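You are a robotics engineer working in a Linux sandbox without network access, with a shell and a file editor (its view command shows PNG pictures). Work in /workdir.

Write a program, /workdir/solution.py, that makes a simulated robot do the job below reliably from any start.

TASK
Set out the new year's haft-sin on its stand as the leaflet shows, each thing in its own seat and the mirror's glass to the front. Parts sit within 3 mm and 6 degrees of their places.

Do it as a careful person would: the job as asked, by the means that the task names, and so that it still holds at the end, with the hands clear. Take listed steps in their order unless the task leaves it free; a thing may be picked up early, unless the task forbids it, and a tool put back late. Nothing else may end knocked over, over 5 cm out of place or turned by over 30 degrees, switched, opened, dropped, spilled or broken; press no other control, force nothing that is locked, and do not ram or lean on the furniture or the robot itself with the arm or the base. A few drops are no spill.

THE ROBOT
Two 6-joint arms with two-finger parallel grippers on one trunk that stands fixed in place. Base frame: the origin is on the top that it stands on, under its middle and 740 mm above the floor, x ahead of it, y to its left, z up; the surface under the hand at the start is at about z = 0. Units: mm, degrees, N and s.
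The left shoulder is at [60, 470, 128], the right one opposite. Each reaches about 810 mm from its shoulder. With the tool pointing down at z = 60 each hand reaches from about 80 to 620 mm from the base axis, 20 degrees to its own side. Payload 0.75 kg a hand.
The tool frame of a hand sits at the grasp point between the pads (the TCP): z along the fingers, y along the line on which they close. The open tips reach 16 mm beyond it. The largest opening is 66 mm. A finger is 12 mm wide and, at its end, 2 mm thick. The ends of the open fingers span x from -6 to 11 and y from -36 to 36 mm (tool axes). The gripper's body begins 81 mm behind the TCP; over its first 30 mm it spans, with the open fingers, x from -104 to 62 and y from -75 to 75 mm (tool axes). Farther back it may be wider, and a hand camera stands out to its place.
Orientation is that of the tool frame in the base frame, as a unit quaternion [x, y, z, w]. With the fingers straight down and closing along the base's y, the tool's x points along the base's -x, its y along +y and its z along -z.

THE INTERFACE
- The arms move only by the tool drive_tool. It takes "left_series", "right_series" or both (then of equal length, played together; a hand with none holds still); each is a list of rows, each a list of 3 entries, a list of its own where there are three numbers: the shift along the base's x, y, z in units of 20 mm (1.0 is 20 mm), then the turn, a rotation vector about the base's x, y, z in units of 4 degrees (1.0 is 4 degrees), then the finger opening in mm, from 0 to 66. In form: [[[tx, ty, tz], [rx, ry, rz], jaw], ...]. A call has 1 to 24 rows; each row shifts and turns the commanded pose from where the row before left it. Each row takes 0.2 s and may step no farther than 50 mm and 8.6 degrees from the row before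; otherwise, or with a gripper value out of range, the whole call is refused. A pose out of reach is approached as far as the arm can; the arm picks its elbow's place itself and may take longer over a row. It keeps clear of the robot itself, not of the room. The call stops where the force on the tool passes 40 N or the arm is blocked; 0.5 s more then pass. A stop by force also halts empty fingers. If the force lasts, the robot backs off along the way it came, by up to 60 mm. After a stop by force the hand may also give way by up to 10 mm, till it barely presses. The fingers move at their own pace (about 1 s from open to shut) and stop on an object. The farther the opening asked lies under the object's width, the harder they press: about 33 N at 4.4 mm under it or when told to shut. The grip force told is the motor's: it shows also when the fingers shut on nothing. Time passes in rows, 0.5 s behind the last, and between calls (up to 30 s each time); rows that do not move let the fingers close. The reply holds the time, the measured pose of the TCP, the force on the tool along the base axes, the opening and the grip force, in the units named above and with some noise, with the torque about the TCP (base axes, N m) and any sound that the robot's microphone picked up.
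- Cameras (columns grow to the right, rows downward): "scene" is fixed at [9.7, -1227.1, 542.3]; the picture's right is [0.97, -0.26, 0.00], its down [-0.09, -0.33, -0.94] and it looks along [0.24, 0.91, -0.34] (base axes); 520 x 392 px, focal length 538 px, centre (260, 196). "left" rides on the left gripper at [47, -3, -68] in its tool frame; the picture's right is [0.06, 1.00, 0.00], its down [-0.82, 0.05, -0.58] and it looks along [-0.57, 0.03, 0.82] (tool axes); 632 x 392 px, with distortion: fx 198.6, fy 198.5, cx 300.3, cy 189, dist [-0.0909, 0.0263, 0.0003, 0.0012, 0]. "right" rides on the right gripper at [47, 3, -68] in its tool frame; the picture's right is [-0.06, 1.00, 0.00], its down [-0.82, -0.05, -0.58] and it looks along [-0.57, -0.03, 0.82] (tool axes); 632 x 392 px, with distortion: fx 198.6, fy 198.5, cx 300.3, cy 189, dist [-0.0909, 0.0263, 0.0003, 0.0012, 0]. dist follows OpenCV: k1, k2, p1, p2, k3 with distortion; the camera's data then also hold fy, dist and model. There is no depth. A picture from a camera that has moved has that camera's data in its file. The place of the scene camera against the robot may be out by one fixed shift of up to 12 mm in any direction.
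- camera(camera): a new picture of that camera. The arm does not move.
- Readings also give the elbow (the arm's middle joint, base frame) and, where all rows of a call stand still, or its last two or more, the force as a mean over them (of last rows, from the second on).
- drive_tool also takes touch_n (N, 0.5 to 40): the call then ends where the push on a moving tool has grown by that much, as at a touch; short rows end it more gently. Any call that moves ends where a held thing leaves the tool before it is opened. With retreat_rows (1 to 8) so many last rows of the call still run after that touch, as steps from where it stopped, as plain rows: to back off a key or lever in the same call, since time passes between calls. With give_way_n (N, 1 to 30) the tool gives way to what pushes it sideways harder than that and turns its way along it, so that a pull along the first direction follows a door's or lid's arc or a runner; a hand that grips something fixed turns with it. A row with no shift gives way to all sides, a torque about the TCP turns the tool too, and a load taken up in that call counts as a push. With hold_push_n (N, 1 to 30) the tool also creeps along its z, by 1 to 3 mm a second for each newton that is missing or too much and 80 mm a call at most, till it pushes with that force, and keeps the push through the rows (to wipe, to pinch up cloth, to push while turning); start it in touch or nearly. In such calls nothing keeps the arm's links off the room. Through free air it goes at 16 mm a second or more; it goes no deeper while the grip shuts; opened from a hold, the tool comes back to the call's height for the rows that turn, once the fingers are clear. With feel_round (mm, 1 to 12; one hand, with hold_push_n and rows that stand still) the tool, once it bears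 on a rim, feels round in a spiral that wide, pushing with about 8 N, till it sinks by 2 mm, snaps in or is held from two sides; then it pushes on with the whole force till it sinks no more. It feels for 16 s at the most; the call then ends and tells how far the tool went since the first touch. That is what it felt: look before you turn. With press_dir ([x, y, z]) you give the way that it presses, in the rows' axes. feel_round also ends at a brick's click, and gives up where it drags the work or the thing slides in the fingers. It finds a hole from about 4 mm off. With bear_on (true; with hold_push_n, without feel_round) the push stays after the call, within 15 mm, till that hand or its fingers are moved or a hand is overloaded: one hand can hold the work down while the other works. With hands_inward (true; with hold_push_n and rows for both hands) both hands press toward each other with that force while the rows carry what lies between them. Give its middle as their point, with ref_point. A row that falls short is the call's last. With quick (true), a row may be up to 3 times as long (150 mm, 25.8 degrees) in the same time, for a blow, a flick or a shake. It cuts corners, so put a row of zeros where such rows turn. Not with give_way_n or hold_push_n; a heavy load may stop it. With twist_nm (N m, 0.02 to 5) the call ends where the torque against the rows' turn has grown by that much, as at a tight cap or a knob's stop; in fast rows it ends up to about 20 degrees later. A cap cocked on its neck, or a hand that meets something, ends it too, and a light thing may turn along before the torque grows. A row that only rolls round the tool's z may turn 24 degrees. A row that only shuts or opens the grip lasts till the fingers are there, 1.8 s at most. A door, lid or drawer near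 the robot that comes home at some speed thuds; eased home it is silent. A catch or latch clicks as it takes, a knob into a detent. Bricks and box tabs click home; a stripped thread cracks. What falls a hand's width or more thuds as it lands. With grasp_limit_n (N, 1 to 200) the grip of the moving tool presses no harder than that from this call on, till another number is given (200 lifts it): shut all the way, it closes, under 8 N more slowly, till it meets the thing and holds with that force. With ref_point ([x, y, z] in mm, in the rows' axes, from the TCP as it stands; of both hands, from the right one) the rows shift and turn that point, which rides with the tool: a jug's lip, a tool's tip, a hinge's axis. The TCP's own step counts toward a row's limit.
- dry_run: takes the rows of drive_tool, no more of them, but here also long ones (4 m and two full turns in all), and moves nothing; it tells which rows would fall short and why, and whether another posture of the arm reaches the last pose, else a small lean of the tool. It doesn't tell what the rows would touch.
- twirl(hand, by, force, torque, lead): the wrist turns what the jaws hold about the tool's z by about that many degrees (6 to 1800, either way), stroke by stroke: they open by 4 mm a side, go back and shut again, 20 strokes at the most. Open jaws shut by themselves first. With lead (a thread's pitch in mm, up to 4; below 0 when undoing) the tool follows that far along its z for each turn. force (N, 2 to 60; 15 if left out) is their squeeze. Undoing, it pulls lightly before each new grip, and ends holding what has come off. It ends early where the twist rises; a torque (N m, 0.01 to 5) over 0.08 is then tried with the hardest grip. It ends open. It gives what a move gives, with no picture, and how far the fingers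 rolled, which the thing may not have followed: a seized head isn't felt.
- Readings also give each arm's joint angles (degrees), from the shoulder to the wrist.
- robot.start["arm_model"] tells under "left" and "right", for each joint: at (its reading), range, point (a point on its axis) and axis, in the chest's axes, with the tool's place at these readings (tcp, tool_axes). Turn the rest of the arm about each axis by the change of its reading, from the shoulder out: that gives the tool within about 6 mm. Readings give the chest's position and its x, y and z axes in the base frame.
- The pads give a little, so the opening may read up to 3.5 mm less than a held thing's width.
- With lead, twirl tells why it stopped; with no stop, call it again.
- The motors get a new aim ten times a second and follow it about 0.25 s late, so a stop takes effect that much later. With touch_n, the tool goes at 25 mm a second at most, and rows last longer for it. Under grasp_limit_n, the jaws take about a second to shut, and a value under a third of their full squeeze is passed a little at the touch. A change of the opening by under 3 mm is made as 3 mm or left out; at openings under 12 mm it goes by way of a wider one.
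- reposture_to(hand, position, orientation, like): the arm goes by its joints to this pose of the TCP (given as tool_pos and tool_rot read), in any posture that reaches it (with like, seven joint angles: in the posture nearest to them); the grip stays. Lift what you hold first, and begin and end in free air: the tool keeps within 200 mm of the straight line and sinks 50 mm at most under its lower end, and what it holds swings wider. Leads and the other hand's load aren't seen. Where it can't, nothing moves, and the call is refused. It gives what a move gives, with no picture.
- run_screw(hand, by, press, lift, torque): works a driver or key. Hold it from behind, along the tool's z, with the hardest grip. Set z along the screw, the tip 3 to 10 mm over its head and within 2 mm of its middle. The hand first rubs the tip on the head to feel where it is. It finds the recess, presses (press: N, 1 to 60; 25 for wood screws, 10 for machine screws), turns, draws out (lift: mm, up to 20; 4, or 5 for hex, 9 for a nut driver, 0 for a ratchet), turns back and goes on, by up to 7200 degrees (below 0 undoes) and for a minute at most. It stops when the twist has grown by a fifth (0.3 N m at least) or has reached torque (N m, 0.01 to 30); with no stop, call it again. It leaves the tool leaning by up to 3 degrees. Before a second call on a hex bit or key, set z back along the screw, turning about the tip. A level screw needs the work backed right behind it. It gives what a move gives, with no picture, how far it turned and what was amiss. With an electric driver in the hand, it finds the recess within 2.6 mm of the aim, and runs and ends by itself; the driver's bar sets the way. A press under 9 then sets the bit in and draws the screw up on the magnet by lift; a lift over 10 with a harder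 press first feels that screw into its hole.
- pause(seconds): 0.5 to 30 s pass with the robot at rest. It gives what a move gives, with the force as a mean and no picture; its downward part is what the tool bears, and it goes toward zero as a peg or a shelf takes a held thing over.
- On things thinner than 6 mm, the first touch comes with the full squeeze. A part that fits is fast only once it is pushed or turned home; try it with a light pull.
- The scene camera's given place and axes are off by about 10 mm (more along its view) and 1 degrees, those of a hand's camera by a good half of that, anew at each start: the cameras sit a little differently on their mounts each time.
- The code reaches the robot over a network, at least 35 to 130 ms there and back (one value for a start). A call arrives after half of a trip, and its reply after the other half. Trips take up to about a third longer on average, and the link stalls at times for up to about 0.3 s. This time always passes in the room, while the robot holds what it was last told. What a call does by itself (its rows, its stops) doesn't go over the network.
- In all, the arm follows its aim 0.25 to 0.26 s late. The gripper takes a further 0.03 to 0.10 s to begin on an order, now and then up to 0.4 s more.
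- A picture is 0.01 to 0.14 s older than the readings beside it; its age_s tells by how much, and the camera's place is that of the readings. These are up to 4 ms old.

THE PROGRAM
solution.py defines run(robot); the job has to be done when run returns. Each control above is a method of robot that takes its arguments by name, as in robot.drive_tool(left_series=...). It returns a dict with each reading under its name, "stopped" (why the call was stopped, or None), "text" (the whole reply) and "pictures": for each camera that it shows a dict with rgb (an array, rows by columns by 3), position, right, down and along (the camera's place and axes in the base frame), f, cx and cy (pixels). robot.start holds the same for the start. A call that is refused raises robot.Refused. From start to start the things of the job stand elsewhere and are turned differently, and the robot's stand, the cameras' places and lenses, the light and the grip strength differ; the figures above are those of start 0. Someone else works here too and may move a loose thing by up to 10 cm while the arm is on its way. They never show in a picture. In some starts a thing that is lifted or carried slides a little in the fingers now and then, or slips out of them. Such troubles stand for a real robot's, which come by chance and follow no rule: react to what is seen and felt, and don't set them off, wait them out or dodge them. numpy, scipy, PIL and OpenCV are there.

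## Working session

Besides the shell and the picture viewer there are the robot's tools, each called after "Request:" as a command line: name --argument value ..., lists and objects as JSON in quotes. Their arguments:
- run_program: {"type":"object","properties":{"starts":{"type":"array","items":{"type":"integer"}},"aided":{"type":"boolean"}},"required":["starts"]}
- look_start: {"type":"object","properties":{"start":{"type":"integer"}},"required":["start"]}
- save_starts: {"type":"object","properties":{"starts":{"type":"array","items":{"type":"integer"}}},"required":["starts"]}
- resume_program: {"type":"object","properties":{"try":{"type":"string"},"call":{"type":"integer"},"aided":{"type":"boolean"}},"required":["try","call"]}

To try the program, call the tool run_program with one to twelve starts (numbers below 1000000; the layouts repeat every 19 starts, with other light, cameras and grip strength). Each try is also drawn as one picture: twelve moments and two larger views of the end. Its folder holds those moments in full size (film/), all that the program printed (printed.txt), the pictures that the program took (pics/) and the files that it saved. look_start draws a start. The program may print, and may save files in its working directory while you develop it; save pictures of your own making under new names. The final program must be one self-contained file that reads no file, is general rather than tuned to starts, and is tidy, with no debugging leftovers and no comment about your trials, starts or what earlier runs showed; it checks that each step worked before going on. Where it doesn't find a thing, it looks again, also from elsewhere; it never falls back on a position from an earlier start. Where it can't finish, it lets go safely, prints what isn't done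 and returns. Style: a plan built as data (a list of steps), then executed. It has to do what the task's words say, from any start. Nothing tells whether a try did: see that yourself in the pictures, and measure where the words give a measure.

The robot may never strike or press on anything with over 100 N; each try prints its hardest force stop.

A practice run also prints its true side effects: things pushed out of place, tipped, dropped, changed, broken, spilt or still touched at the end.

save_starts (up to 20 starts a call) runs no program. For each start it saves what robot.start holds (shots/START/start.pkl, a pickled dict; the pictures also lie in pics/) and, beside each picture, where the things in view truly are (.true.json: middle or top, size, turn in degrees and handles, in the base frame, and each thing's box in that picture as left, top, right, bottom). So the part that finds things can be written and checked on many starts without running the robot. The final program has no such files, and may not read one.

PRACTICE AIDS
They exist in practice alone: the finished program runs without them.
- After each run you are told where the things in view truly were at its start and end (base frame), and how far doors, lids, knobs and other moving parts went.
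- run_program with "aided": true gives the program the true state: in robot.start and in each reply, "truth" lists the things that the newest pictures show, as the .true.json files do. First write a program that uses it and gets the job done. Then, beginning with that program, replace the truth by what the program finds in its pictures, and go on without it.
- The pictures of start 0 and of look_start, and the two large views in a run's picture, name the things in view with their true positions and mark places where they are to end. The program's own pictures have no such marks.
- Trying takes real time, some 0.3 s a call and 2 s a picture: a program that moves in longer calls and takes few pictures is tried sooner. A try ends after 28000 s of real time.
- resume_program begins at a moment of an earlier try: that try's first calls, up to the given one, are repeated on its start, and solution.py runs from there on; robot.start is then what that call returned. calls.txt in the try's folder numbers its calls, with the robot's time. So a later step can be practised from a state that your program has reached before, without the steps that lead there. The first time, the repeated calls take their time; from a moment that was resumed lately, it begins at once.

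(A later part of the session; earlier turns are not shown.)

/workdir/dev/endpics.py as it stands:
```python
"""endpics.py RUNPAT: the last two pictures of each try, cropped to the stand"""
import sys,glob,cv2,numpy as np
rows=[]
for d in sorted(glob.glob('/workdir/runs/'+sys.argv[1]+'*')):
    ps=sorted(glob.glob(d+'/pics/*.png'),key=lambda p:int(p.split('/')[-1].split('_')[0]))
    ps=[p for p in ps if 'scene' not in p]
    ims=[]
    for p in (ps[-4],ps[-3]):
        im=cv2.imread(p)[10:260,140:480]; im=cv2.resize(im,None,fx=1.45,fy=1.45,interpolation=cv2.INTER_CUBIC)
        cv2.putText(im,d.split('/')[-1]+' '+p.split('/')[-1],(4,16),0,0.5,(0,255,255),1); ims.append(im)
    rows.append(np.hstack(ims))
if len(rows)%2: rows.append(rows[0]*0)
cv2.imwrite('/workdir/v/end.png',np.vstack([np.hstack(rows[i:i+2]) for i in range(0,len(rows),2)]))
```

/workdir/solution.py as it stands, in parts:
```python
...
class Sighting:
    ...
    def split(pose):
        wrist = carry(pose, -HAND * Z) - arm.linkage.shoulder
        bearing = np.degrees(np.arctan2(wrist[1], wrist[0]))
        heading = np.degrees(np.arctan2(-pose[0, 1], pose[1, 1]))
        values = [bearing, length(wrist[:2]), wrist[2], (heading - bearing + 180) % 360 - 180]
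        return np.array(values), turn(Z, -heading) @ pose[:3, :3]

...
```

Request:
run_program --starts '[212,213,214,215,216,217]'

```text
start 212: the program ran to its end; ended at 1097 s after 607 calls; force stops 0; side effects: none; picture: runs/061_start212/film.png
truly, at the start (base frame, mm): white sumac bowl middle [67.0, -180.0, 21.0], turned -114.0 degrees; small yellow bowl middle [282.0, 361.0, 23.0], turned -80.0 degrees; blue coin bowl middle [505.0, 88.0, 25.0], turned 179.0 degrees; small purple bowl middle [142.0, -72.0, 17.0], turned -89.0 degrees; pink pudding bowl middle [432.0, -429.0, 17.0], turned -85.0 degrees; teal sprout bowl middle [152.0, 349.0, 31.0], turned 76.0 degrees; green oleaster bowl middle [355.0, -215.0, 27.0], turned -90.0 degrees; small red apple middle [396.0, 357.0, 26.0], turned 6.0 degrees; garlic bulb middle [448.0, -249.0, 26.0], turned 76.0 degrees; red wooden egg middle [470.0, 325.0, 33.0], turned -90.0 degrees; blue wooden egg middle [440.0, 245.0, 33.0], turned -90.0 degrees; arched mirror middle [505.0, -275.0, 81.0], turned -90.0 degrees; brass candlestick middle [523.0, 312.0, 40.0], turned -7.0 degrees; red candle middle [510.0, -65.0, 49.0], turned -90.0 degrees; brass candlestick middle [279.0, 268.0, 40.0], turned 47.0 degrees; red candle middle [510.0, -135.0, 49.0], turned -90.0 degrees
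truly, at the end (base frame, mm): white sumac bowl middle [262.0, 124.0, 36.0], turned 163.0 degrees; small yellow bowl middle [263.0, 49.0, 32.0], turned -60.0 degrees; blue coin bowl middle [263.0, -27.0, 34.0], turned 89.0 degrees; small purple bowl middle [262.0, -104.0, 32.0], turned -139.0 degrees; pink pudding bowl middle [332.0, 86.0, 32.0], turned -70.0 degrees; teal sprout bowl middle [332.0, 9.0, 46.0], turned -88.0 degrees; green oleaster bowl middle [331.0, -67.0, 36.0], turned 21.0 degrees; small red apple middle [262.0, 49.0, 46.0], turned 21.0 degrees; garlic bulb middle [262.0, -105.0, 47.0], turned 106.0 degrees; red wooden egg middle [336.0, 152.0, 53.0], turned -132.0 degrees; blue wooden egg middle [336.0, -132.0, 53.0], turned -169.0 degrees; arched mirror middle [412.0, 10.0, 102.0], turned -90.0 degrees; brass candlestick middle [413.0, -111.0, 67.0], turned -80.0 degrees; red candle middle [412.0, 133.0, 127.0], turned -100.0 degrees; brass candlestick middle [412.0, 133.0, 67.0], turned 45.0 degrees; red candle middle [413.0, -111.0, 127.0], turned -79.0 degrees
apple: the apple doesn't sit right
The haft-sin is set out.

start 213: the program ran to its end; ended at 1151 s after 616 calls; force stops 0; side effects: none; picture: runs/061_start213/film.png
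truly, at the start (base frame, mm): white sumac bowl middle [462.0, -371.0, 21.0], turned -69.0 degrees; small yellow bowl middle [306.0, 389.0, 23.0], turned -164.0 degrees; blue coin bowl middle [523.0, 402.0, 25.0], turned -101.0 degrees; small purple bowl middle [86.0, -225.0, 17.0], turned 131.0 degrees; pink pudding bowl middle [420.0, -203.0, 23.0], turned 107.0 degrees; teal sprout bowl middle [177.0, 111.0, 31.0], turned -91.0 degrees; green oleaster bowl middle [338.0, -150.0, 27.0], turned -178.0 degrees; small red apple middle [431.0, 411.0, 26.0], turned -133.0 degrees; garlic bulb middle [500.0, 52.0, 26.0], turned -97.0 degrees; red wooden egg middle [504.0, 277.0, 30.0], turned 127.0 degrees; blue wooden egg middle [440.0, 295.0, 33.0], turned -90.0 degrees; arched mirror middle [505.0, -225.0, 81.0], turned -90.0 degrees; brass candlestick middle [328.0, 319.0, 40.0], turned -101.0 degrees; red candle middle [510.0, -15.0, 49.0], turned -90.0 degrees; brass candlestick middle [494.0, 111.0, 40.0], turned -176.0 degrees; red candle middle [510.0, -85.0, 49.0], turned -90.0 degrees
truly, at the end (base frame, mm): white sumac bowl middle [262.0, 174.0, 36.0], turned 48.0 degrees; small yellow bowl middle [261.0, 99.0, 32.0], turned 160.0 degrees; blue coin bowl middle [262.0, 22.0, 34.0], turned -91.0 degrees; small purple bowl middle [261.0, -55.0, 32.0], turned 79.0 degrees; pink pudding bowl middle [333.0, 136.0, 32.0], turned 179.0 degrees; teal sprout bowl middle [332.0, 59.0, 46.0], turned 152.0 degrees; green oleaster bowl middle [332.0, -15.0, 36.0], turned -168.0 degrees; small red apple middle [262.0, 98.0, 46.0], turned -118.0 degrees; garlic bulb middle [263.0, -54.0, 47.0], turned -120.0 degrees; red wooden egg middle [336.0, 202.0, 53.0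], turned 116.0 degrees; blue wooden egg middle [336.0, -82.0, 53.0], turned -82.0 degrees; arched mirror middle [412.0, 60.0, 102.0], turned -90.0 degrees; brass candlestick middle [413.0, -63.0, 67.0], turned -95.0 degrees; red candle middle [412.0, 182.0, 127.0], turned -96.0 degrees; brass candlestick middle [412.0, 182.0, 67.0], turned 179.0 degrees; red candle middle [413.0, -63.0, 127.0], turned -90.0 degrees
pudding bowl: the pudding bowl isn't where it was
The haft-sin is set out.

start 214: the program ran to its end; ended at 1012 s after 555 calls; force stops 0; side effects: none; picture: runs/061_start214/film.png
truly, at the start (base frame, mm): white sumac bowl middle [109.0, 28.0, 21.0], turned -105.0 degrees; small yellow bowl middle [290.0, 427.0, 23.0], turned -11.0 degrees; blue coin bowl middle [248.0, 330.0, 25.0], turned 116.0 degrees; small purple bowl middle [136.0, -160.0, 17.0], turned -132.0 degrees; pink pudding bowl middle [383.0, -199.0, 23.0], turned 70.0 degrees; teal sprout bowl middle [372.0, 568.0, 31.0], turned -53.0 degrees; green oleaster bowl middle [370.0, -358.0, 21.0], turned 96.0 degrees; small red apple middle [118.0, 282.0, 20.0], turned 117.0 degrees; garlic bulb middle [256.0, -156.0, 26.0], turned -79.0 degrees; red wooden egg middle [367.0, 424.0, 30.0], turned 27.0 degrees; blue wooden egg middle [339.0, 326.0, 30.0], turned -147.0 degrees; arched mirror middle [505.0, -175.0, 81.0], turned -90.0 degrees; brass candlestick middle [533.0, 390.0, 40.0], turned 138.0 degrees; red candle middle [510.0, 35.0, 49.0], turned -90.0 degrees; brass candlestick middle [485.0, 135.0, 40.0], turned -54.0 degrees; red candle middle [510.0, -35.0, 49.0], turned -90.0 degrees
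truly, at the end (base frame, mm): white sumac bowl middle [263.0, 223.0, 36.0], turned -31.0 degrees; small yellow bowl middle [263.0, 148.0, 32.0], turned -39.0 degrees; blue coin bowl middle [263.0, 71.0, 34.0], turned -2.0 degrees; small purple bowl middle [261.0, -5.0, 32.0], turned -175.0 degrees; pink pudding bowl middle [332.0, 185.0, 32.0], turned 139.0 degrees; teal sprout bowl middle [332.0, 111.0, 46.0], turned 157.0 degrees; green oleaster bowl middle [332.0, 35.0, 36.0], turned 179.0 degrees; small red apple middle [262.0, 148.0, 46.0], turned 133.0 degrees; garlic bulb middle [261.0, -6.0, 47.0], turned -68.0 degrees; red wooden egg middle [336.0, 252.0, 53.0], turned -16.0 degrees; blue wooden egg middle [336.0, -32.0, 53.0], turned -130.0 degrees; arched mirror middle [412.0, 110.0, 102.0], turned -89.0 degrees; brass candlestick middle [413.0, -12.0, 67.0], turned 111.0 degrees; red candle middle [413.0, 231.0, 127.0], turned -82.0 degrees; brass candlestick middle [413.0, 231.0, 67.0], turned -54.0 degrees; red candle middle [413.0, -12.0, 127.0], turned -100.0 degrees
pudding bowl: left arm: the pudding bowl has slipped out
yellow bowl: left arm: the yellow bowl has slipped out
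The haft-sin is set out.

start 215: the program ran to its end; ended at 979 s after 568 calls; force stops 0; side effects: none; picture: runs/061_start215/film.png
truly, at the start (base frame, mm): white sumac bowl middle [129.0, -31.0, 21.0], turned 2.0 degrees; small yellow bowl middle [265.0, 380.0, 23.0], turned -90.0 degrees; blue coin bowl middle [356.0, 416.0, 25.0], turned 40.0 degrees; small purple bowl middle [53.0, -219.0, 17.0], turned -48.0 degrees; pink pudding bowl middle [312.0, -381.0, 17.0], turned -15.0 degrees; teal sprout bowl middle [117.0, 290.0, 31.0], turned 40.0 degrees; green oleaster bowl middle [355.0, -165.0, 27.0], turned -90.0 degrees; small red apple middle [98.0, 119.0, 20.0], turned -95.0 degrees; garlic bulb middle [412.0, -250.0, 26.0], turned -1.0 degrees; red wooden egg middle [470.0, 375.0, 33.0], turned -90.0 degrees; blue wooden egg middle [322.0, 308.0, 30.0], turned -84.0 degrees; arched mirror middle [505.0, -225.0, 81.0], turned -90.0 degrees; brass candlestick middle [396.0, 519.0, 34.0], turned -100.0 degrees; red candle middle [510.0, -15.0, 49.0], turned -90.0 degrees; brass candlestick middle [532.0, 86.0, 40.0], turned 105.0 degrees; red candle middle [510.0, -85.0, 49.0], turned -90.0 degrees
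truly, at the end (base frame, mm): white sumac bowl middle [263.0, 173.0, 36.0], turned 51.0 degrees; small yellow bowl middle [262.0, 98.0, 32.0], turned -130.0 degrees; blue coin bowl middle [263.0, 21.0, 34.0], turned -82.0 degrees; small purple bowl middle [263.0, -54.0, 32.0], turned -125.0 degrees; pink pudding bowl middle [333.0, 135.0, 32.0], turned 104.0 degrees; teal sprout bowl middle [332.0, 61.0, 46.0], turned -20.0 degrees; green oleaster bowl middle [332.0, -15.0, 36.0], turned -80.0 degrees; small red apple middle [260.0, 99.0, 46.0], turned -65.0 degrees; garlic bulb middle [263.0, -55.0, 47.0], turned 26.0 degrees; red wooden egg middle [336.0, 202.0, 53.0], turned -134.0 degrees; blue wooden egg middle [336.0, -82.0, 53.0], turned -46.0 degrees; arched mirror middle [412.0, 60.0, 102.0], turned -90.0 degrees; brass candlestick middle [412.0, -62.0, 67.0], turned -129.0 degrees; red candle middle [413.0, 181.0, 127.0], turned -106.0 degrees; brass candlestick middle [413.0, 181.0, 67.0], turned 95.0 degrees; red candle middle [412.0, -63.0, 127.0], turned -79.0 degrees
purple bowl: the purple bowl isn't where it was
The haft-sin is set out.

start 216: the program ran to its end; ended at 979 s after 548 calls; force stops 0; side effects: none; picture: runs/061_start216/film.png
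truly, at the start (base frame, mm): white sumac bowl middle [329.0, -232.0, 27.0], turned 12.0 degrees; small yellow bowl middle [161.0, 333.0, 17.0], turned -28.0 degrees; blue coin bowl middle [363.0, 424.0, 19.0], turned 176.0 degrees; small purple bowl middle [107.0, -190.0, 17.0], turned -172.0 degrees; pink pudding bowl middle [373.0, -336.0, 23.0], turned 144.0 degrees; teal sprout bowl middle [126.0, 109.0, 31.0], turned -24.0 degrees; green oleaster bowl middle [115.0, -12.0, 21.0], turned 78.0 degrees; small red apple middle [341.0, 271.0, 26.0], turned 14.0 degrees; garlic bulb middle [419.0, -243.0, 26.0], turned 75.0 degrees; red wooden egg middle [410.0, 308.0, 30.0], turned 162.0 degrees; blue wooden egg middle [257.0, 241.0, 30.0], turned 98.0 degrees; arched mirror middle [505.0, -275.0, 81.0], turned -90.0 degrees; brass candlestick middle [526.0, 18.0, 40.0], turned 28.0 degrees; red candle middle [510.0, -65.0, 49.0], turned -90.0 degrees; brass candlestick middle [494.0, 108.0, 40.0], turned -147.0 degrees; red candle middle [510.0, -135.0, 49.0], turned -90.0 degrees
truly, at the end (base frame, mm): white sumac bowl middle [263.0, 125.0, 36.0], turned 79.0 degrees; small yellow bowl middle [262.0, 49.0, 32.0], turned -46.0 degrees; blue coin bowl middle [263.0, -29.0, 34.0], turned -138.0 degrees; small purple bowl middle [262.0, -104.0, 32.0], turned 129.0 degrees; pink pudding bowl middle [333.0, 85.0, 32.0], turned 127.0 degrees; teal sprout bowl middle [332.0, 10.0, 46.0], turned -57.0 degrees; green oleaster bowl middle [332.0, -65.0, 36.0], turned 171.0 degrees; small red apple middle [263.0, 48.0, 46.0], turned -18.0 degrees; garlic bulb middle [262.0, -103.0, 47.0], turned 107.0 degrees; red wooden egg middle [336.0, 152.0, 53.0], turned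 126.0 degrees; blue wooden egg middle [336.0, -132.0, 53.0], turned 48.0 degrees; arched mirror middle [413.0, 11.0, 102.0], turned -90.0 degrees; brass candlestick middle [413.0, -111.0, 67.0], turned 60.0 degrees; red candle middle [412.0, 132.0, 127.0], turned -62.0 degrees; brass candlestick middle [412.0, 132.0, 67.0], turned -159.0 degrees; red candle middle [413.0, -111.0, 127.0], turned -89.0 degrees
The haft-sin is set out.

start 217: the program ran to its end; ended at 1140 s after 644 calls; force stops 0; side effects: none; picture: runs/061_start217/film.png
truly, at the start (base frame, mm): white sumac bowl middle [445.0, -299.0, 27.0], turned -111.0 degrees; small yellow bowl middle [77.0, 124.0, 17.0], turned -62.0 degrees; blue coin bowl middle [158.0, 331.0, 19.0], turned -73.0 degrees; small purple bowl middle [324.0, -388.0, 19.0], turned 147.0 degrees; pink pudding bowl middle [246.0, -211.0, 23.0], turned -26.0 degrees; teal sprout bowl middle [265.0, 235.0, 37.0], turned -90.0 degrees; green oleaster bowl middle [355.0, -215.0, 27.0], turned -90.0 degrees; garlic bulb middle [426.0, -216.0, 26.0], turned -135.0 degrees; red wooden egg middle [337.0, 223.0, 30.0], turned 132.0 degrees; blue wooden egg middle [301.0, 339.0, 30.0], turned 79.0 degrees; arched mirror middle [505.0, -275.0, 81.0], turned -90.0 degrees; brass candlestick middle [443.0, 463.0, 34.0], turned 179.0 degrees; red candle middle [510.0, -65.0, 49.0], turned -90.0 degrees; brass candlestick middle [512.0, 7.0, 40.0], turned -149.0 degrees; red candle middle [510.0, -135.0, 49.0], turned -90.0 degrees; haft-sin stand middle [336.0, 10.0, 24.0], turned -90.0 degrees
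truly, at the end (base frame, mm): white sumac bowl middle [263.0, 124.0, 36.0], turned -111.0 degrees; small yellow bowl middle [262.0, 48.0, 32.0], turned -40.0 degrees; blue coin bowl middle [261.0, -27.0, 34.0], turned -34.0 degrees; small purple bowl middle [263.0, -104.0, 32.0], turned 85.0 degrees; pink pudding bowl middle [333.0, 87.0, 32.0], turned 12.0 degrees; teal sprout bowl middle [332.0, 9.0, 46.0], turned 118.0 degrees; green oleaster bowl middle [333.0, -66.0, 36.0], turned 21.0 degrees; small red apple middle [262.0, 47.0, 46.0], turned 34.0 degrees; garlic bulb middle [263.0, -105.0, 47.0], turned -110.0 degrees; red wooden egg middle [336.0, 152.0, 53.0], turned 88.0 degrees; blue wooden egg middle [336.0, -132.0, 53.0], turned 2.0 degrees; arched mirror middle [412.0, 10.0, 102.0], turned -90.0 degrees; brass candlestick middle [413.0, -111.0, 67.0], turned 68.0 degrees; red candle middle [412.0, 131.0, 127.0], turned -109.0 degrees; brass candlestick middle [412.0, 131.0, 67.0], turned -178.0 degrees; brass weight of 500 g middle [250.0, 800.0, 39.0], turned 90.0 degrees
sprout bowl: the sprout bowl isn't where it was
apple: the apple doesn't sit right
The haft-sin is set out.
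```

```bash
cd /workdir && cmp solution.py old/final_061.py && echo same && python dev/endpics.py 061 && ls runs | tail -8
```

```text
same
060_start142
060_start143
061_start212
061_start213
061_start214
061_start215
061_start216
061_start217
```

View /workdir/v/end.png

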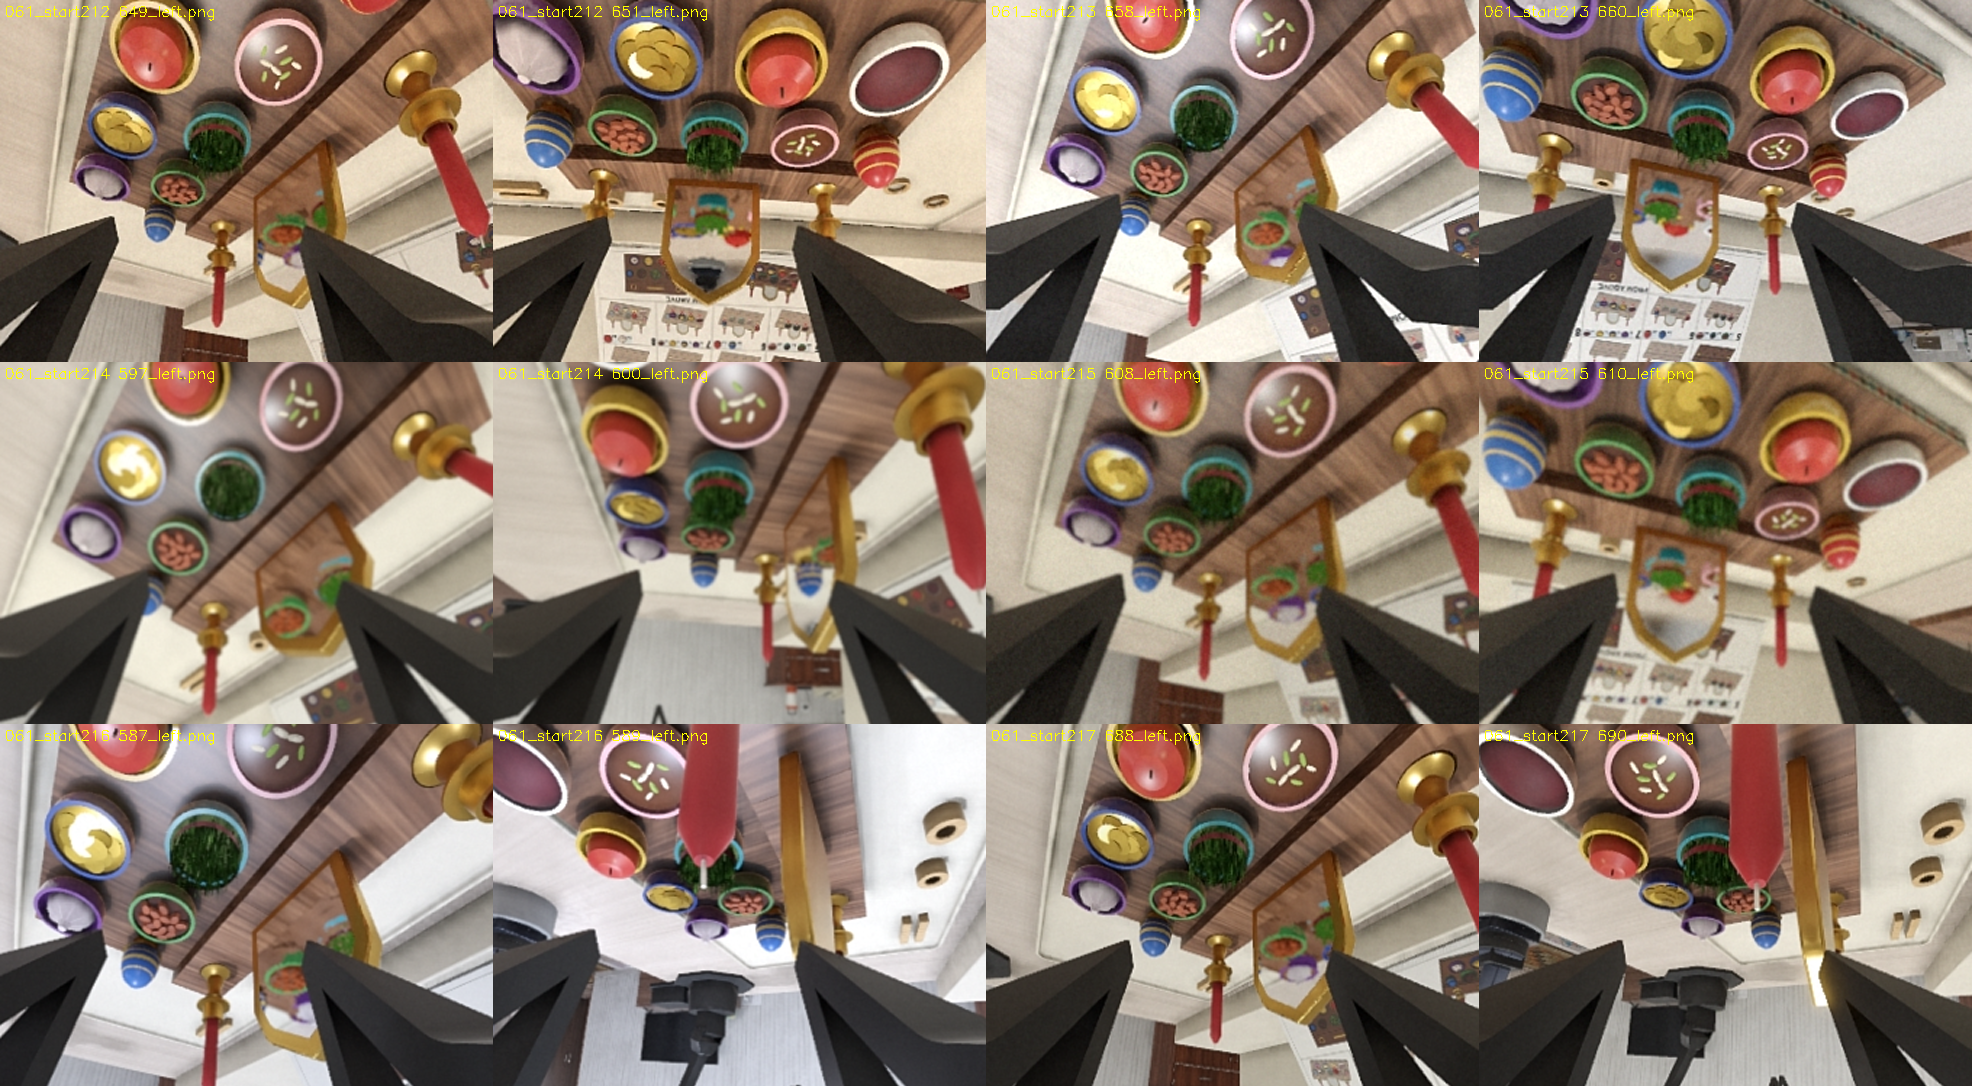

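```bash
cd /workdir && ls runs/061_start217 runs/061_start217/film && ls runs/061_start217/pics | tail -12 && cat dev/endpics.py && tail -30 runs/061_start217/printed.txt
```

```text
runs/061_start217:
calls.txt
film
film.png
pics
printed.txt
solution.py

runs/061_start217/film:
00_0s.png
01_39s.png
02_77s.png
03_116s.png
04_199s.png
05_280s.png
06_349s.png
07_486s.png
08_671s.png
09_841s.png
10_991s.png
11_1140s.png
671_left.json
671_left.png
686_left.json
686_left.png
688_left.json
688_left.png
690_left.json
690_left.png
695_right.json
695_right.png
697_right.json
697_right.png
"""endpics.py RUNPAT: the last two pictures of each try, cropped to the stand"""
import sys,glob,cv2,numpy as np
rows=[]
for d in sorted(glob.glob('/workdir/runs/'+sys.argv[1]+'*')):
    ps=sorted(glob.glob(d+'/pics/*.png'),key=lambda p:int(p.split('/')[-1].split('_')[0]))
    ps=[p for p in ps if 'scene' not in p]
    ims=[]
    for p in (ps[-4],ps[-3]):
        im=cv2.imread(p)[10:260,140:480]; im=cv2.resize(im,None,fx=1.45,fy=1.45,interpolation=cv2.INTER_CUBIC)
        cv2.putText(im,d.split('/')[-1]+' '+p.split('/')[-1],(4,16),0,0.5,(0,255,255),1); ims.append(im)
    rows.append(np.hstack(ims))
if len(rows)%2: rows.append(rows[0]*0)
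cv2.imwrite('/workdir/v/end.png',np.vstack([np.hstack(rows[i:i+2]) for i in range(0,len(rows),2)]))
sprout bowl: the sprout bowl isn't where it was
apple: the apple doesn't sit right
The haft-sin is set out.
```

View /workdir/runs/061_start217/film/11_1140s.png

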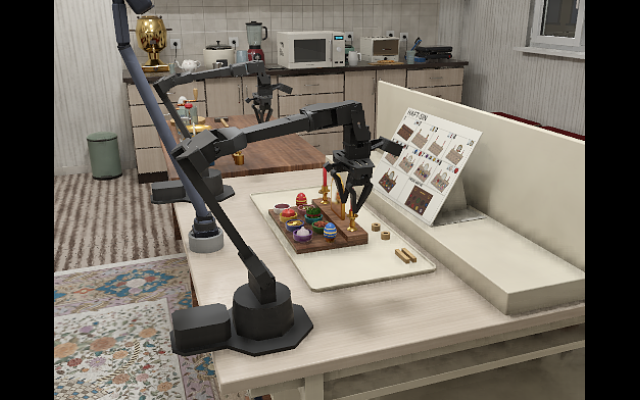

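Request:
run_program --starts '[218,219,220,221,222,223]'

```text
start 218: the program ran to its end; ended at 1048 s after 564 calls; force stops 0; side effects: none; picture: runs/062_start218/film.png
truly, at the start (base frame, mm): white sumac bowl middle [238.0, -348.0, 27.0], turned -12.0 degrees; small yellow bowl middle [233.0, 276.0, 23.0], turned -124.0 degrees; blue coin bowl middle [431.0, 406.0, 19.0], turned 110.0 degrees; small purple bowl middle [204.0, -439.0, 18.0], turned 28.0 degrees; pink pudding bowl middle [270.0, -259.0, 23.0], turned -7.0 degrees; teal sprout bowl middle [501.0, -28.0, 37.0], turned -90.0 degrees; green oleaster bowl middle [306.0, -463.0, 21.0], turned -76.0 degrees; small red apple middle [87.0, 51.0, 20.0], turned 131.0 degrees; garlic bulb middle [355.0, -257.0, 26.0], turned -142.0 degrees; red wooden egg middle [314.0, 171.0, 30.0], turned 71.0 degrees; blue wooden egg middle [440.0, 195.0, 33.0], turned -90.0 degrees; arched mirror middle [505.0, -325.0, 81.0], turned -90.0 degrees; brass candlestick middle [515.0, 172.0, 40.0], turned -107.0 degrees; red candle middle [510.0, -115.0, 49.0], turned -90.0 degrees; brass candlestick middle [389.0, 162.0, 40.0], turned 172.0 degrees; red candle middle [510.0, -185.0, 49.0], turned -90.0 degrees
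truly, at the end (base frame, mm): white sumac bowl middle [262.0, 74.0, 36.0], turned 32.0 degrees; small yellow bowl middle [261.0, -1.0, 32.0], turned -174.0 degrees; blue coin bowl middle [262.0, -79.0, 34.0], turned -61.0 degrees; small purple bowl middle [262.0, -155.0, 32.0], turned 157.0 degrees; pink pudding bowl middle [332.0, 36.0, 32.0], turned 60.0 degrees; teal sprout bowl middle [332.0, -40.0, 46.0], turned -21.0 degrees; green oleaster bowl middle [331.0, -117.0, 36.0], turned 107.0 degrees; small red apple middle [261.0, -1.0, 46.0], turned 158.0 degrees; garlic bulb middle [263.0, -154.0, 47.0], turned -74.0 degrees; red wooden egg middle [336.0, 102.0, 53.0], turned 60.0 degrees; blue wooden egg middle [336.0, -182.0, 53.0], turned -152.0 degrees; arched mirror middle [412.0, -40.0, 102.0], turned -90.0 degrees; brass candlestick middle [412.0, -163.0, 67.0], turned 152.0 degrees; red candle middle [413.0, 82.0, 127.0], turned -98.0 degrees; brass candlestick middle [413.0, 82.0, 67.0], turned 165.0 degrees; red candle middle [412.0, -163.0, 127.0], turned -82.0 degrees
yellow bowl: left arm: the yellow bowl has slipped out
The haft-sin is set out.

start 219: the program ran to its end; ended at 940 s after 550 calls; force stops 0; side effects: none; picture: runs/062_start219/film.png
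truly, at the start (base frame, mm): white sumac bowl middle [151.0, -86.0, 21.0], turned -131.0 degrees; small yellow bowl middle [125.0, 158.0, 17.0], turned 100.0 degrees; blue coin bowl middle [483.0, 555.0, 19.0], turned 136.0 degrees; small purple bowl middle [319.0, -309.0, 17.0], turned 20.0 degrees; pink pudding bowl middle [424.0, -235.0, 23.0], turned 109.0 degrees; teal sprout bowl middle [382.0, 421.0, 37.0], turned 44.0 degrees; green oleaster bowl middle [282.0, -112.0, 27.0], turned -32.0 degrees; garlic bulb middle [446.0, -113.0, 26.0], turned 44.0 degrees; red wooden egg middle [261.0, 401.0, 30.0], turned 120.0 degrees; blue wooden egg middle [357.0, 321.0, 30.0], turned -25.0 degrees; arched mirror middle [505.0, -175.0, 81.0], turned -90.0 degrees; brass candlestick middle [525.0, 301.0, 40.0], turned -23.0 degrees; red candle middle [510.0, 35.0, 49.0], turned -90.0 degrees; brass candlestick middle [501.0, 356.0, 40.0], turned 100.0 degrees; red candle middle [510.0, -35.0, 49.0], turned -90.0 degrees; haft-sin stand middle [336.0, 110.0, 24.0], turned -90.0 degrees
truly, at the end (base frame, mm): white sumac bowl middle [263.0, 223.0, 36.0], turned -95.0 degrees; small yellow bowl middle [262.0, 149.0, 32.0], turned 139.0 degrees; blue coin bowl middle [263.0, 73.0, 34.0], turned -26.0 degrees; small purple bowl middle [262.0, -3.0, 32.0], turned -4.0 degrees; pink pudding bowl middle [332.0, 185.0, 32.0], turned 147.0 degrees; teal sprout bowl middle [333.0, 110.0, 46.0], turned -76.0 degrees; green oleaster bowl middle [332.0, 35.0, 36.0], turned -26.0 degrees; small red apple middle [263.0, 148.0, 46.0], turned -145.0 degrees; garlic bulb middle [262.0, -3.0, 47.0], turned 58.0 degrees; red wooden egg middle [336.0, 252.0, 53.0], turned 80.0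 degrees; blue wooden egg middle [336.0, -32.0, 53.0], turned -12.0 degrees; arched mirror middle [412.0, 110.0, 102.0], turned -90.0 degrees; brass candlestick middle [411.0, 233.0, 67.0], turned -10.0 degrees; red candle middle [411.0, 233.0, 127.0], turned -86.0 degrees; brass candlestick middle [412.0, -12.0, 67.0], turned 58.0 degrees; red candle middle [412.0, -12.0, 127.0], turned -98.0 degrees
The haft-sin is set out.

start 220: the program ran to its end; ended at 1143 s after 632 calls; force stops 0; side effects: none; picture: runs/062_start220/film.png
truly, at the start (base frame, mm): white sumac bowl middle [133.0, -192.0, 21.0], turned 78.0 degrees; small yellow bowl middle [233.0, 306.0, 23.0], turned -122.0 degrees; blue coin bowl middle [285.0, 426.0, 19.0], turned 40.0 degrees; small purple bowl middle [345.0, -305.0, 23.0], turned 109.0 degrees; pink pudding bowl middle [427.0, -328.0, 23.0], turned 12.0 degrees; teal sprout bowl middle [179.0, 125.0, 31.0], turned -88.0 degrees; green oleaster bowl middle [355.0, -215.0, 27.0], turned -90.0 degrees; small red apple middle [504.0, 410.0, 20.0], turned 103.0 degrees; garlic bulb middle [433.0, -237.0, 26.0], turned 98.0 degrees; red wooden egg middle [326.0, 325.0, 30.0], turned 76.0 degrees; blue wooden egg middle [497.0, 78.0, 30.0], turned -144.0 degrees; arched mirror middle [505.0, -275.0, 81.0], turned -90.0 degrees; brass candlestick middle [506.0, -1.0, 40.0], turned 35.0 degrees; red candle middle [510.0, -65.0, 49.0], turned -90.0 degrees; brass candlestick middle [304.0, 266.0, 40.0], turned 176.0 degrees; red candle middle [510.0, -135.0, 49.0], turned -90.0 degrees
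truly, at the end (base frame, mm): white sumac bowl middle [262.0, 124.0, 36.0], turned 122.0 degrees; small yellow bowl middle [262.0, 49.0, 32.0], turned -178.0 degrees; blue coin bowl middle [262.0, -28.0, 34.0], turned 85.0 degrees; small purple bowl middle [262.0, -104.0, 32.0], turned 97.0 degrees; pink pudding bowl middle [331.0, 85.0, 32.0], turned 19.0 degrees; teal sprout bowl middle [333.0, 9.0, 46.0], turned -128.0 degrees; green oleaster bowl middle [332.0, -66.0, 36.0], turned 19.0 degrees; small red apple middle [262.0, 48.0, 46.0], turned 135.0 degrees; garlic bulb middle [262.0, -105.0, 47.0], turned 123.0 degrees; red wooden egg middle [336.0, 152.0, 53.0], turned 44.0 degrees; blue wooden egg middle [336.0, -132.0, 53.0], turned 137.0 degrees; arched mirror middle [412.0, 10.0, 102.0], turned -90.0 degrees; brass candlestick middle [413.0, 132.0, 67.0], turned 12.0 degrees; red candle middle [413.0, 132.0, 127.0], turned -111.0 degrees; brass candlestick middle [412.0, -112.0, 67.0], turned 94.0 degrees; red candle middle [412.0, -112.0, 127.0], turned -82.0 degrees
blue egg: the blue egg isn't where it was
apple: the apple doesn't sit right
The haft-sin is set out.

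start 221: the program ran to its end; ended at 1073 s after 601 calls; force stops 0; side effects: none; picture: runs/062_start221/film.png
truly, at the start (base frame, mm): white sumac bowl middle [265.0, -215.0, 27.0], turned -90.0 degrees; small yellow bowl middle [279.0, 465.0, 17.0], turned -7.0 degrees; blue coin bowl middle [531.0, 238.0, 25.0], turned 133.0 degrees; small purple bowl middle [295.0, -437.0, 17.0], turned 146.0 degrees; pink pudding bowl middle [417.0, -449.0, 17.0], turned 152.0 degrees; teal sprout bowl middle [140.0, 129.0, 31.0], turned -32.0 degrees; green oleaster bowl middle [114.0, -33.0, 21.0], turned 75.0 degrees; small red apple middle [309.0, 268.0, 26.0], turned 173.0 degrees; garlic bulb middle [449.0, -231.0, 26.0], turned 178.0 degrees; red wooden egg middle [470.0, 325.0, 33.0], turned -90.0 degrees; blue wooden egg middle [373.0, 270.0, 30.0], turned 50.0 degrees; arched mirror middle [505.0, -275.0, 81.0], turned -90.0 degrees; brass candlestick middle [392.0, 365.0, 40.0], turned -93.0 degrees; red candle middle [510.0, -65.0, 49.0], turned -90.0 degrees; brass candlestick middle [507.0, 3.0, 40.0], turned 18.0 degrees; red candle middle [510.0, -135.0, 49.0], turned -90.0 degrees
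truly, at the end (base frame, mm): white sumac bowl middle [262.0, 124.0, 36.0], turned -125.0 degrees; small yellow bowl middle [263.0, 47.0, 32.0], turned -72.0 degrees; blue coin bowl middle [263.0, -27.0, 34.0], turned 104.0 degrees; small purple bowl middle [262.0, -104.0, 32.0], turned 164.0 degrees; pink pudding bowl middle [332.0, 86.0, 32.0], turned 173.0 degrees; teal sprout bowl middle [333.0, 9.0, 46.0], turned -52.0 degrees; green oleaster bowl middle [332.0, -66.0, 36.0], turned 154.0 degrees; small red apple middle [263.0, 46.0, 46.0], turned 151.0 degrees; garlic bulb middle [262.0, -103.0, 47.0], turned -155.0 degrees; red wooden egg middle [336.0, 152.0, 53.0], turned -128.0 degrees; blue wooden egg middle [336.0, -132.0, 53.0], turned -22.0 degrees; arched mirror middle [412.0, 10.0, 102.0], turned -90.0 degrees; brass candlestick middle [413.0, -112.0, 67.0], turned 178.0 degrees; red candle middle [413.0, 132.0, 127.0], turned -60.0 degrees; brass candlestick middle [413.0, 132.0, 67.0], turned 47.0 degrees; red candle middle [413.0, -113.0, 127.0], turned -81.0 degrees
The haft-sin is set out.

start 222: the program ran to its end; ended at 1169 s after 627 calls; force stops 0; side effects: none; picture: runs/062_start222/film.png
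truly, at the start (base frame, mm): white sumac bowl middle [174.0, -340.0, 21.0], turned 16.0 degrees; small yellow bowl middle [311.0, 466.0, 17.0], turned 12.0 degrees; blue coin bowl middle [355.0, 330.0, 25.0], turned -90.0 degrees; small purple bowl middle [272.0, -256.0, 23.0], turned -10.0 degrees; pink pudding bowl middle [132.0, -182.0, 17.0], turned 147.0 degrees; teal sprout bowl middle [260.0, 286.0, 37.0], turned 95.0 degrees; green oleaster bowl middle [441.0, -229.0, 27.0], turned -110.0 degrees; small red apple middle [151.0, 211.0, 20.0], turned -177.0 degrees; garlic bulb middle [502.0, 25.0, 26.0], turned 122.0 degrees; red wooden egg middle [470.0, 325.0, 33.0], turned -90.0 degrees; blue wooden egg middle [440.0, 245.0, 33.0], turned -90.0 degrees; arched mirror middle [505.0, -275.0, 81.0], turned -90.0 degrees; brass candlestick middle [529.0, 182.0, 40.0], turned -73.0 degrees; red candle middle [510.0, -65.0, 49.0], turned -90.0 degrees; brass candlestick middle [527.0, 273.0, 40.0], turned 46.0 degrees; red candle middle [510.0, -135.0, 49.0], turned -90.0 degrees
truly, at the end (base frame, mm): white sumac bowl middle [262.0, 124.0, 36.0], turned -104.0 degrees; small yellow bowl middle [262.0, 48.0, 32.0], turned -19.0 degrees; blue coin bowl middle [262.0, -28.0, 34.0], turned 178.0 degrees; small purple bowl middle [263.0, -104.0, 32.0], turned -28.0 degrees; pink pudding bowl middle [332.0, 86.0, 32.0], turned -172.0 degrees; teal sprout bowl middle [332.0, 11.0, 46.0], turned 134.0 degrees; green oleaster bowl middle [333.0, -65.0, 36.0], turned 0.0 degrees; small red apple middle [262.0, 46.0, 46.0], turned -167.0 degrees; garlic bulb middle [263.0, -104.0, 47.0], turned 30.0 degrees; red wooden egg middle [336.0, 153.0, 53.0], turned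 -128.0 degrees; blue wooden egg middle [336.0, -131.0, 53.0], turned -157.0 degrees; arched mirror middle [413.0, 10.0, 102.0], turned -90.0 degrees; brass candlestick middle [413.0, 133.0, 67.0], turned -80.0 degrees; red candle middle [413.0, 133.0, 127.0], turned -110.0 degrees; brass candlestick middle [413.0, -111.0, 67.0], turned -21.0 degrees; red candle middle [413.0, -111.0, 127.0], turned -88.0 degrees
The haft-sin is set out.

start 223: the program ran to its end; ended at 1118 s after 607 calls; force stops 0; side effects: none; picture: runs/062_start223/film.png
truly, at the start (base frame, mm): white sumac bowl middle [235.0, -266.0, 27.0], turned 79.0 degrees; small yellow bowl middle [231.0, 301.0, 23.0], turned 94.0 degrees; blue coin bowl middle [247.0, 437.0, 19.0], turned 65.0 degrees; small purple bowl middle [43.0, -313.0, 17.0], turned -59.0 degrees; pink pudding bowl middle [383.0, -433.0, 17.0], turned -20.0 degrees; teal sprout bowl middle [380.0, 464.0, 31.0], turned 139.0 degrees; green oleaster bowl middle [320.0, -206.0, 27.0], turned -11.0 degrees; small red apple middle [523.0, 155.0, 26.0], turned 122.0 degrees; garlic bulb middle [422.0, -298.0, 26.0], turned -112.0 degrees; red wooden egg middle [496.0, 270.0, 30.0], turned -112.0 degrees; blue wooden egg middle [378.0, 301.0, 30.0], turned -69.0 degrees; arched mirror middle [505.0, -275.0, 81.0], turned -90.0 degrees; brass candlestick middle [283.0, 219.0, 40.0], turned -48.0 degrees; red candle middle [510.0, -65.0, 49.0], turned -90.0 degrees; brass candlestick middle [509.0, -9.0, 40.0], turned -88.0 degrees; red candle middle [510.0, -135.0, 49.0], turned -90.0 degrees
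truly, at the end (base frame, mm): white sumac bowl middle [263.0, 123.0, 36.0], turned 142.0 degrees; small yellow bowl middle [263.0, 48.0, 32.0], turned 41.0 degrees; blue coin bowl middle [263.0, -28.0, 34.0], turned 74.0 degrees; small purple bowl middle [262.0, -105.0, 32.0], turned -122.0 degrees; pink pudding bowl middle [333.0, 87.0, 32.0], turned 73.0 degrees; teal sprout bowl middle [333.0, 9.0, 46.0], turned 129.0 degrees; green oleaster bowl middle [333.0, -65.0, 36.0], turned 110.0 degrees; small red apple middle [263.0, 48.0, 46.0], turned 55.0 degrees; garlic bulb middle [262.0, -105.0, 47.0], turned -71.0 degrees; red wooden egg middle [336.0, 152.0, 53.0], turned -118.0 degrees; blue wooden egg middle [336.0, -132.0, 53.0], turned -142.0 degrees; arched mirror middle [412.0, 10.0, 102.0], turned -90.0 degrees; brass candlestick middle [413.0, 132.0, 67.0], turned -41.0 degrees; red candle middle [413.0, 132.0, 127.0], turned -105.0 degrees; brass candlestick middle [413.0, -112.0, 67.0], turned -110.0 degrees; red candle middle [413.0, -112.0, 127.0], turned -89.0 degrees
The haft-sin is set out.
```

```bash
cd /workdir && python - <<'E'
import numpy as np
seat=[(262,114,36),(262,38,32),(262,-38,34),(262,-114,32),(332,76,32),(332,0,46),(332,-76,36),(262,38,46),(262,-114,47),(336,142,53),(336,-142,53),(412,0,102)]
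names='sumac yellow coin purple pudding sprout oleaster apple garlic redegg blueegg mirror stick candle stick candle'.split()
R={218:(-40,[[262,74,36],[261,-1,32],[262,-79,34],[262,-155,32],[332,36,32],[332,-40,46],[331,-117,36],[261,-1,46],[263,-154,47],[336,102,53],[336,-182,53],[412,-40,102],[412,-163,67],[413,82,127],[413,82,67],[412,-163,127]]),
219:(110,[[263,223,36],[262,149,32],[263,73,34],[262,-3,32],[332,185,32],[333,110,46],[332,35,36],[263,148,46],[262,-3,47],[336,252,53],[336,-32,53],[412,110,102],[411,233,67],[411,233,127],[412,-12,67],[412,-12,127]]),
220:(10,[[262,124,36],[262,49,32],[262,-28,34],[262,-104,32],[331,85,32],[333,9,46],[332,-66,36],[262,48,46],[262,-105,47],[336,152,53],[336,-132,53],[412,10,102],[413,132,67],[413,132,127],[412,-112,67],[412,-112,127]]),
221:(10,[[262,124,36],[263,47,32],[263,-27,34],[262,-104,32],[332,86,32],[333,9,46],[332,-66,36],[263,46,46],[262,-103,47],[336,152,53],[336,-132,53],[412,10,102],[413,-112,67],[413,132,127],[413,132,67],[413,-113,127]]),
222:(10,[[262,124,36],[262,48,32],[262,-28,34],[263,-104,32],[332,86,32],[332,11,46],[333,-65,36],[262,46,46],[263,-104,47],[336,153,53],[336,-131,53],[413,10,102],[413,133,67],[413,133,127],[413,-111,67],[413,-111,127]]),
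223:(10,[[263,123,36],[263,48,32],[263,-28,34],[262,-105,32],[333,87,32],[333,9,46],[333,-65,36],[263,48,46],[262,-105,47],[336,152,53],[336,-132,53],[412,10,102],[413,132,67],[413,132,127],[413,-112,67],[413,-112,127]])}
for s,(y0,P) in R.items():
    e=[]
    for i,p in enumerate(P):
        p=np.array(p,float)-[0,y0,0]
        t=seat[i] if i<12 else (412,122*np.sign(p[1]),67 if names[i]=='stick' else 127)
        e.append(np.linalg.norm(p-t))
    print(s,'worst %.1f mm'%max(e),names[int(np.argmax(e))])
E
python dev/endpics.py 062; cmp solution.py old/final_061.py && echo same; for d in runs/061* runs/062*; do echo "== $d"; cat $d/printed.txt; done
```

```text
218 worst 1.4 mm yellow
219 worst 1.4 mm sumac
220 worst 1.4 mm pudding
221 worst 2.2 mm apple
222 worst 2.0 mm apple
223 worst 1.4 mm sumac
same
== runs/061_start212
apple: the apple doesn't sit right
The haft-sin is set out.
== runs/061_start213
pudding bowl: the pudding bowl isn't where it was
The haft-sin is set out.
== runs/061_start214
pudding bowl: left arm: the pudding bowl has slipped out
yellow bowl: left arm: the yellow bowl has slipped out
The haft-sin is set out.
== runs/061_start215
purple bowl: the purple bowl isn't where it was
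The haft-sin is set out.
== runs/061_start216
The haft-sin is set out.
== runs/061_start217
sprout bowl: the sprout bowl isn't where it was
apple: the apple doesn't sit right
The haft-sin is set out.
== runs/062_start218
yellow bowl: left arm: the yellow bowl has slipped out
The haft-sin is set out.
== runs/062_start219
The haft-sin is set out.
== runs/062_start220
blue egg: the blue egg isn't where it was
apple: the apple doesn't sit right
The haft-sin is set out.
== runs/062_start221
The haft-sin is set out.
== runs/062_start222
The haft-sin is set out.
== runs/062_start223
The haft-sin is set out.
```

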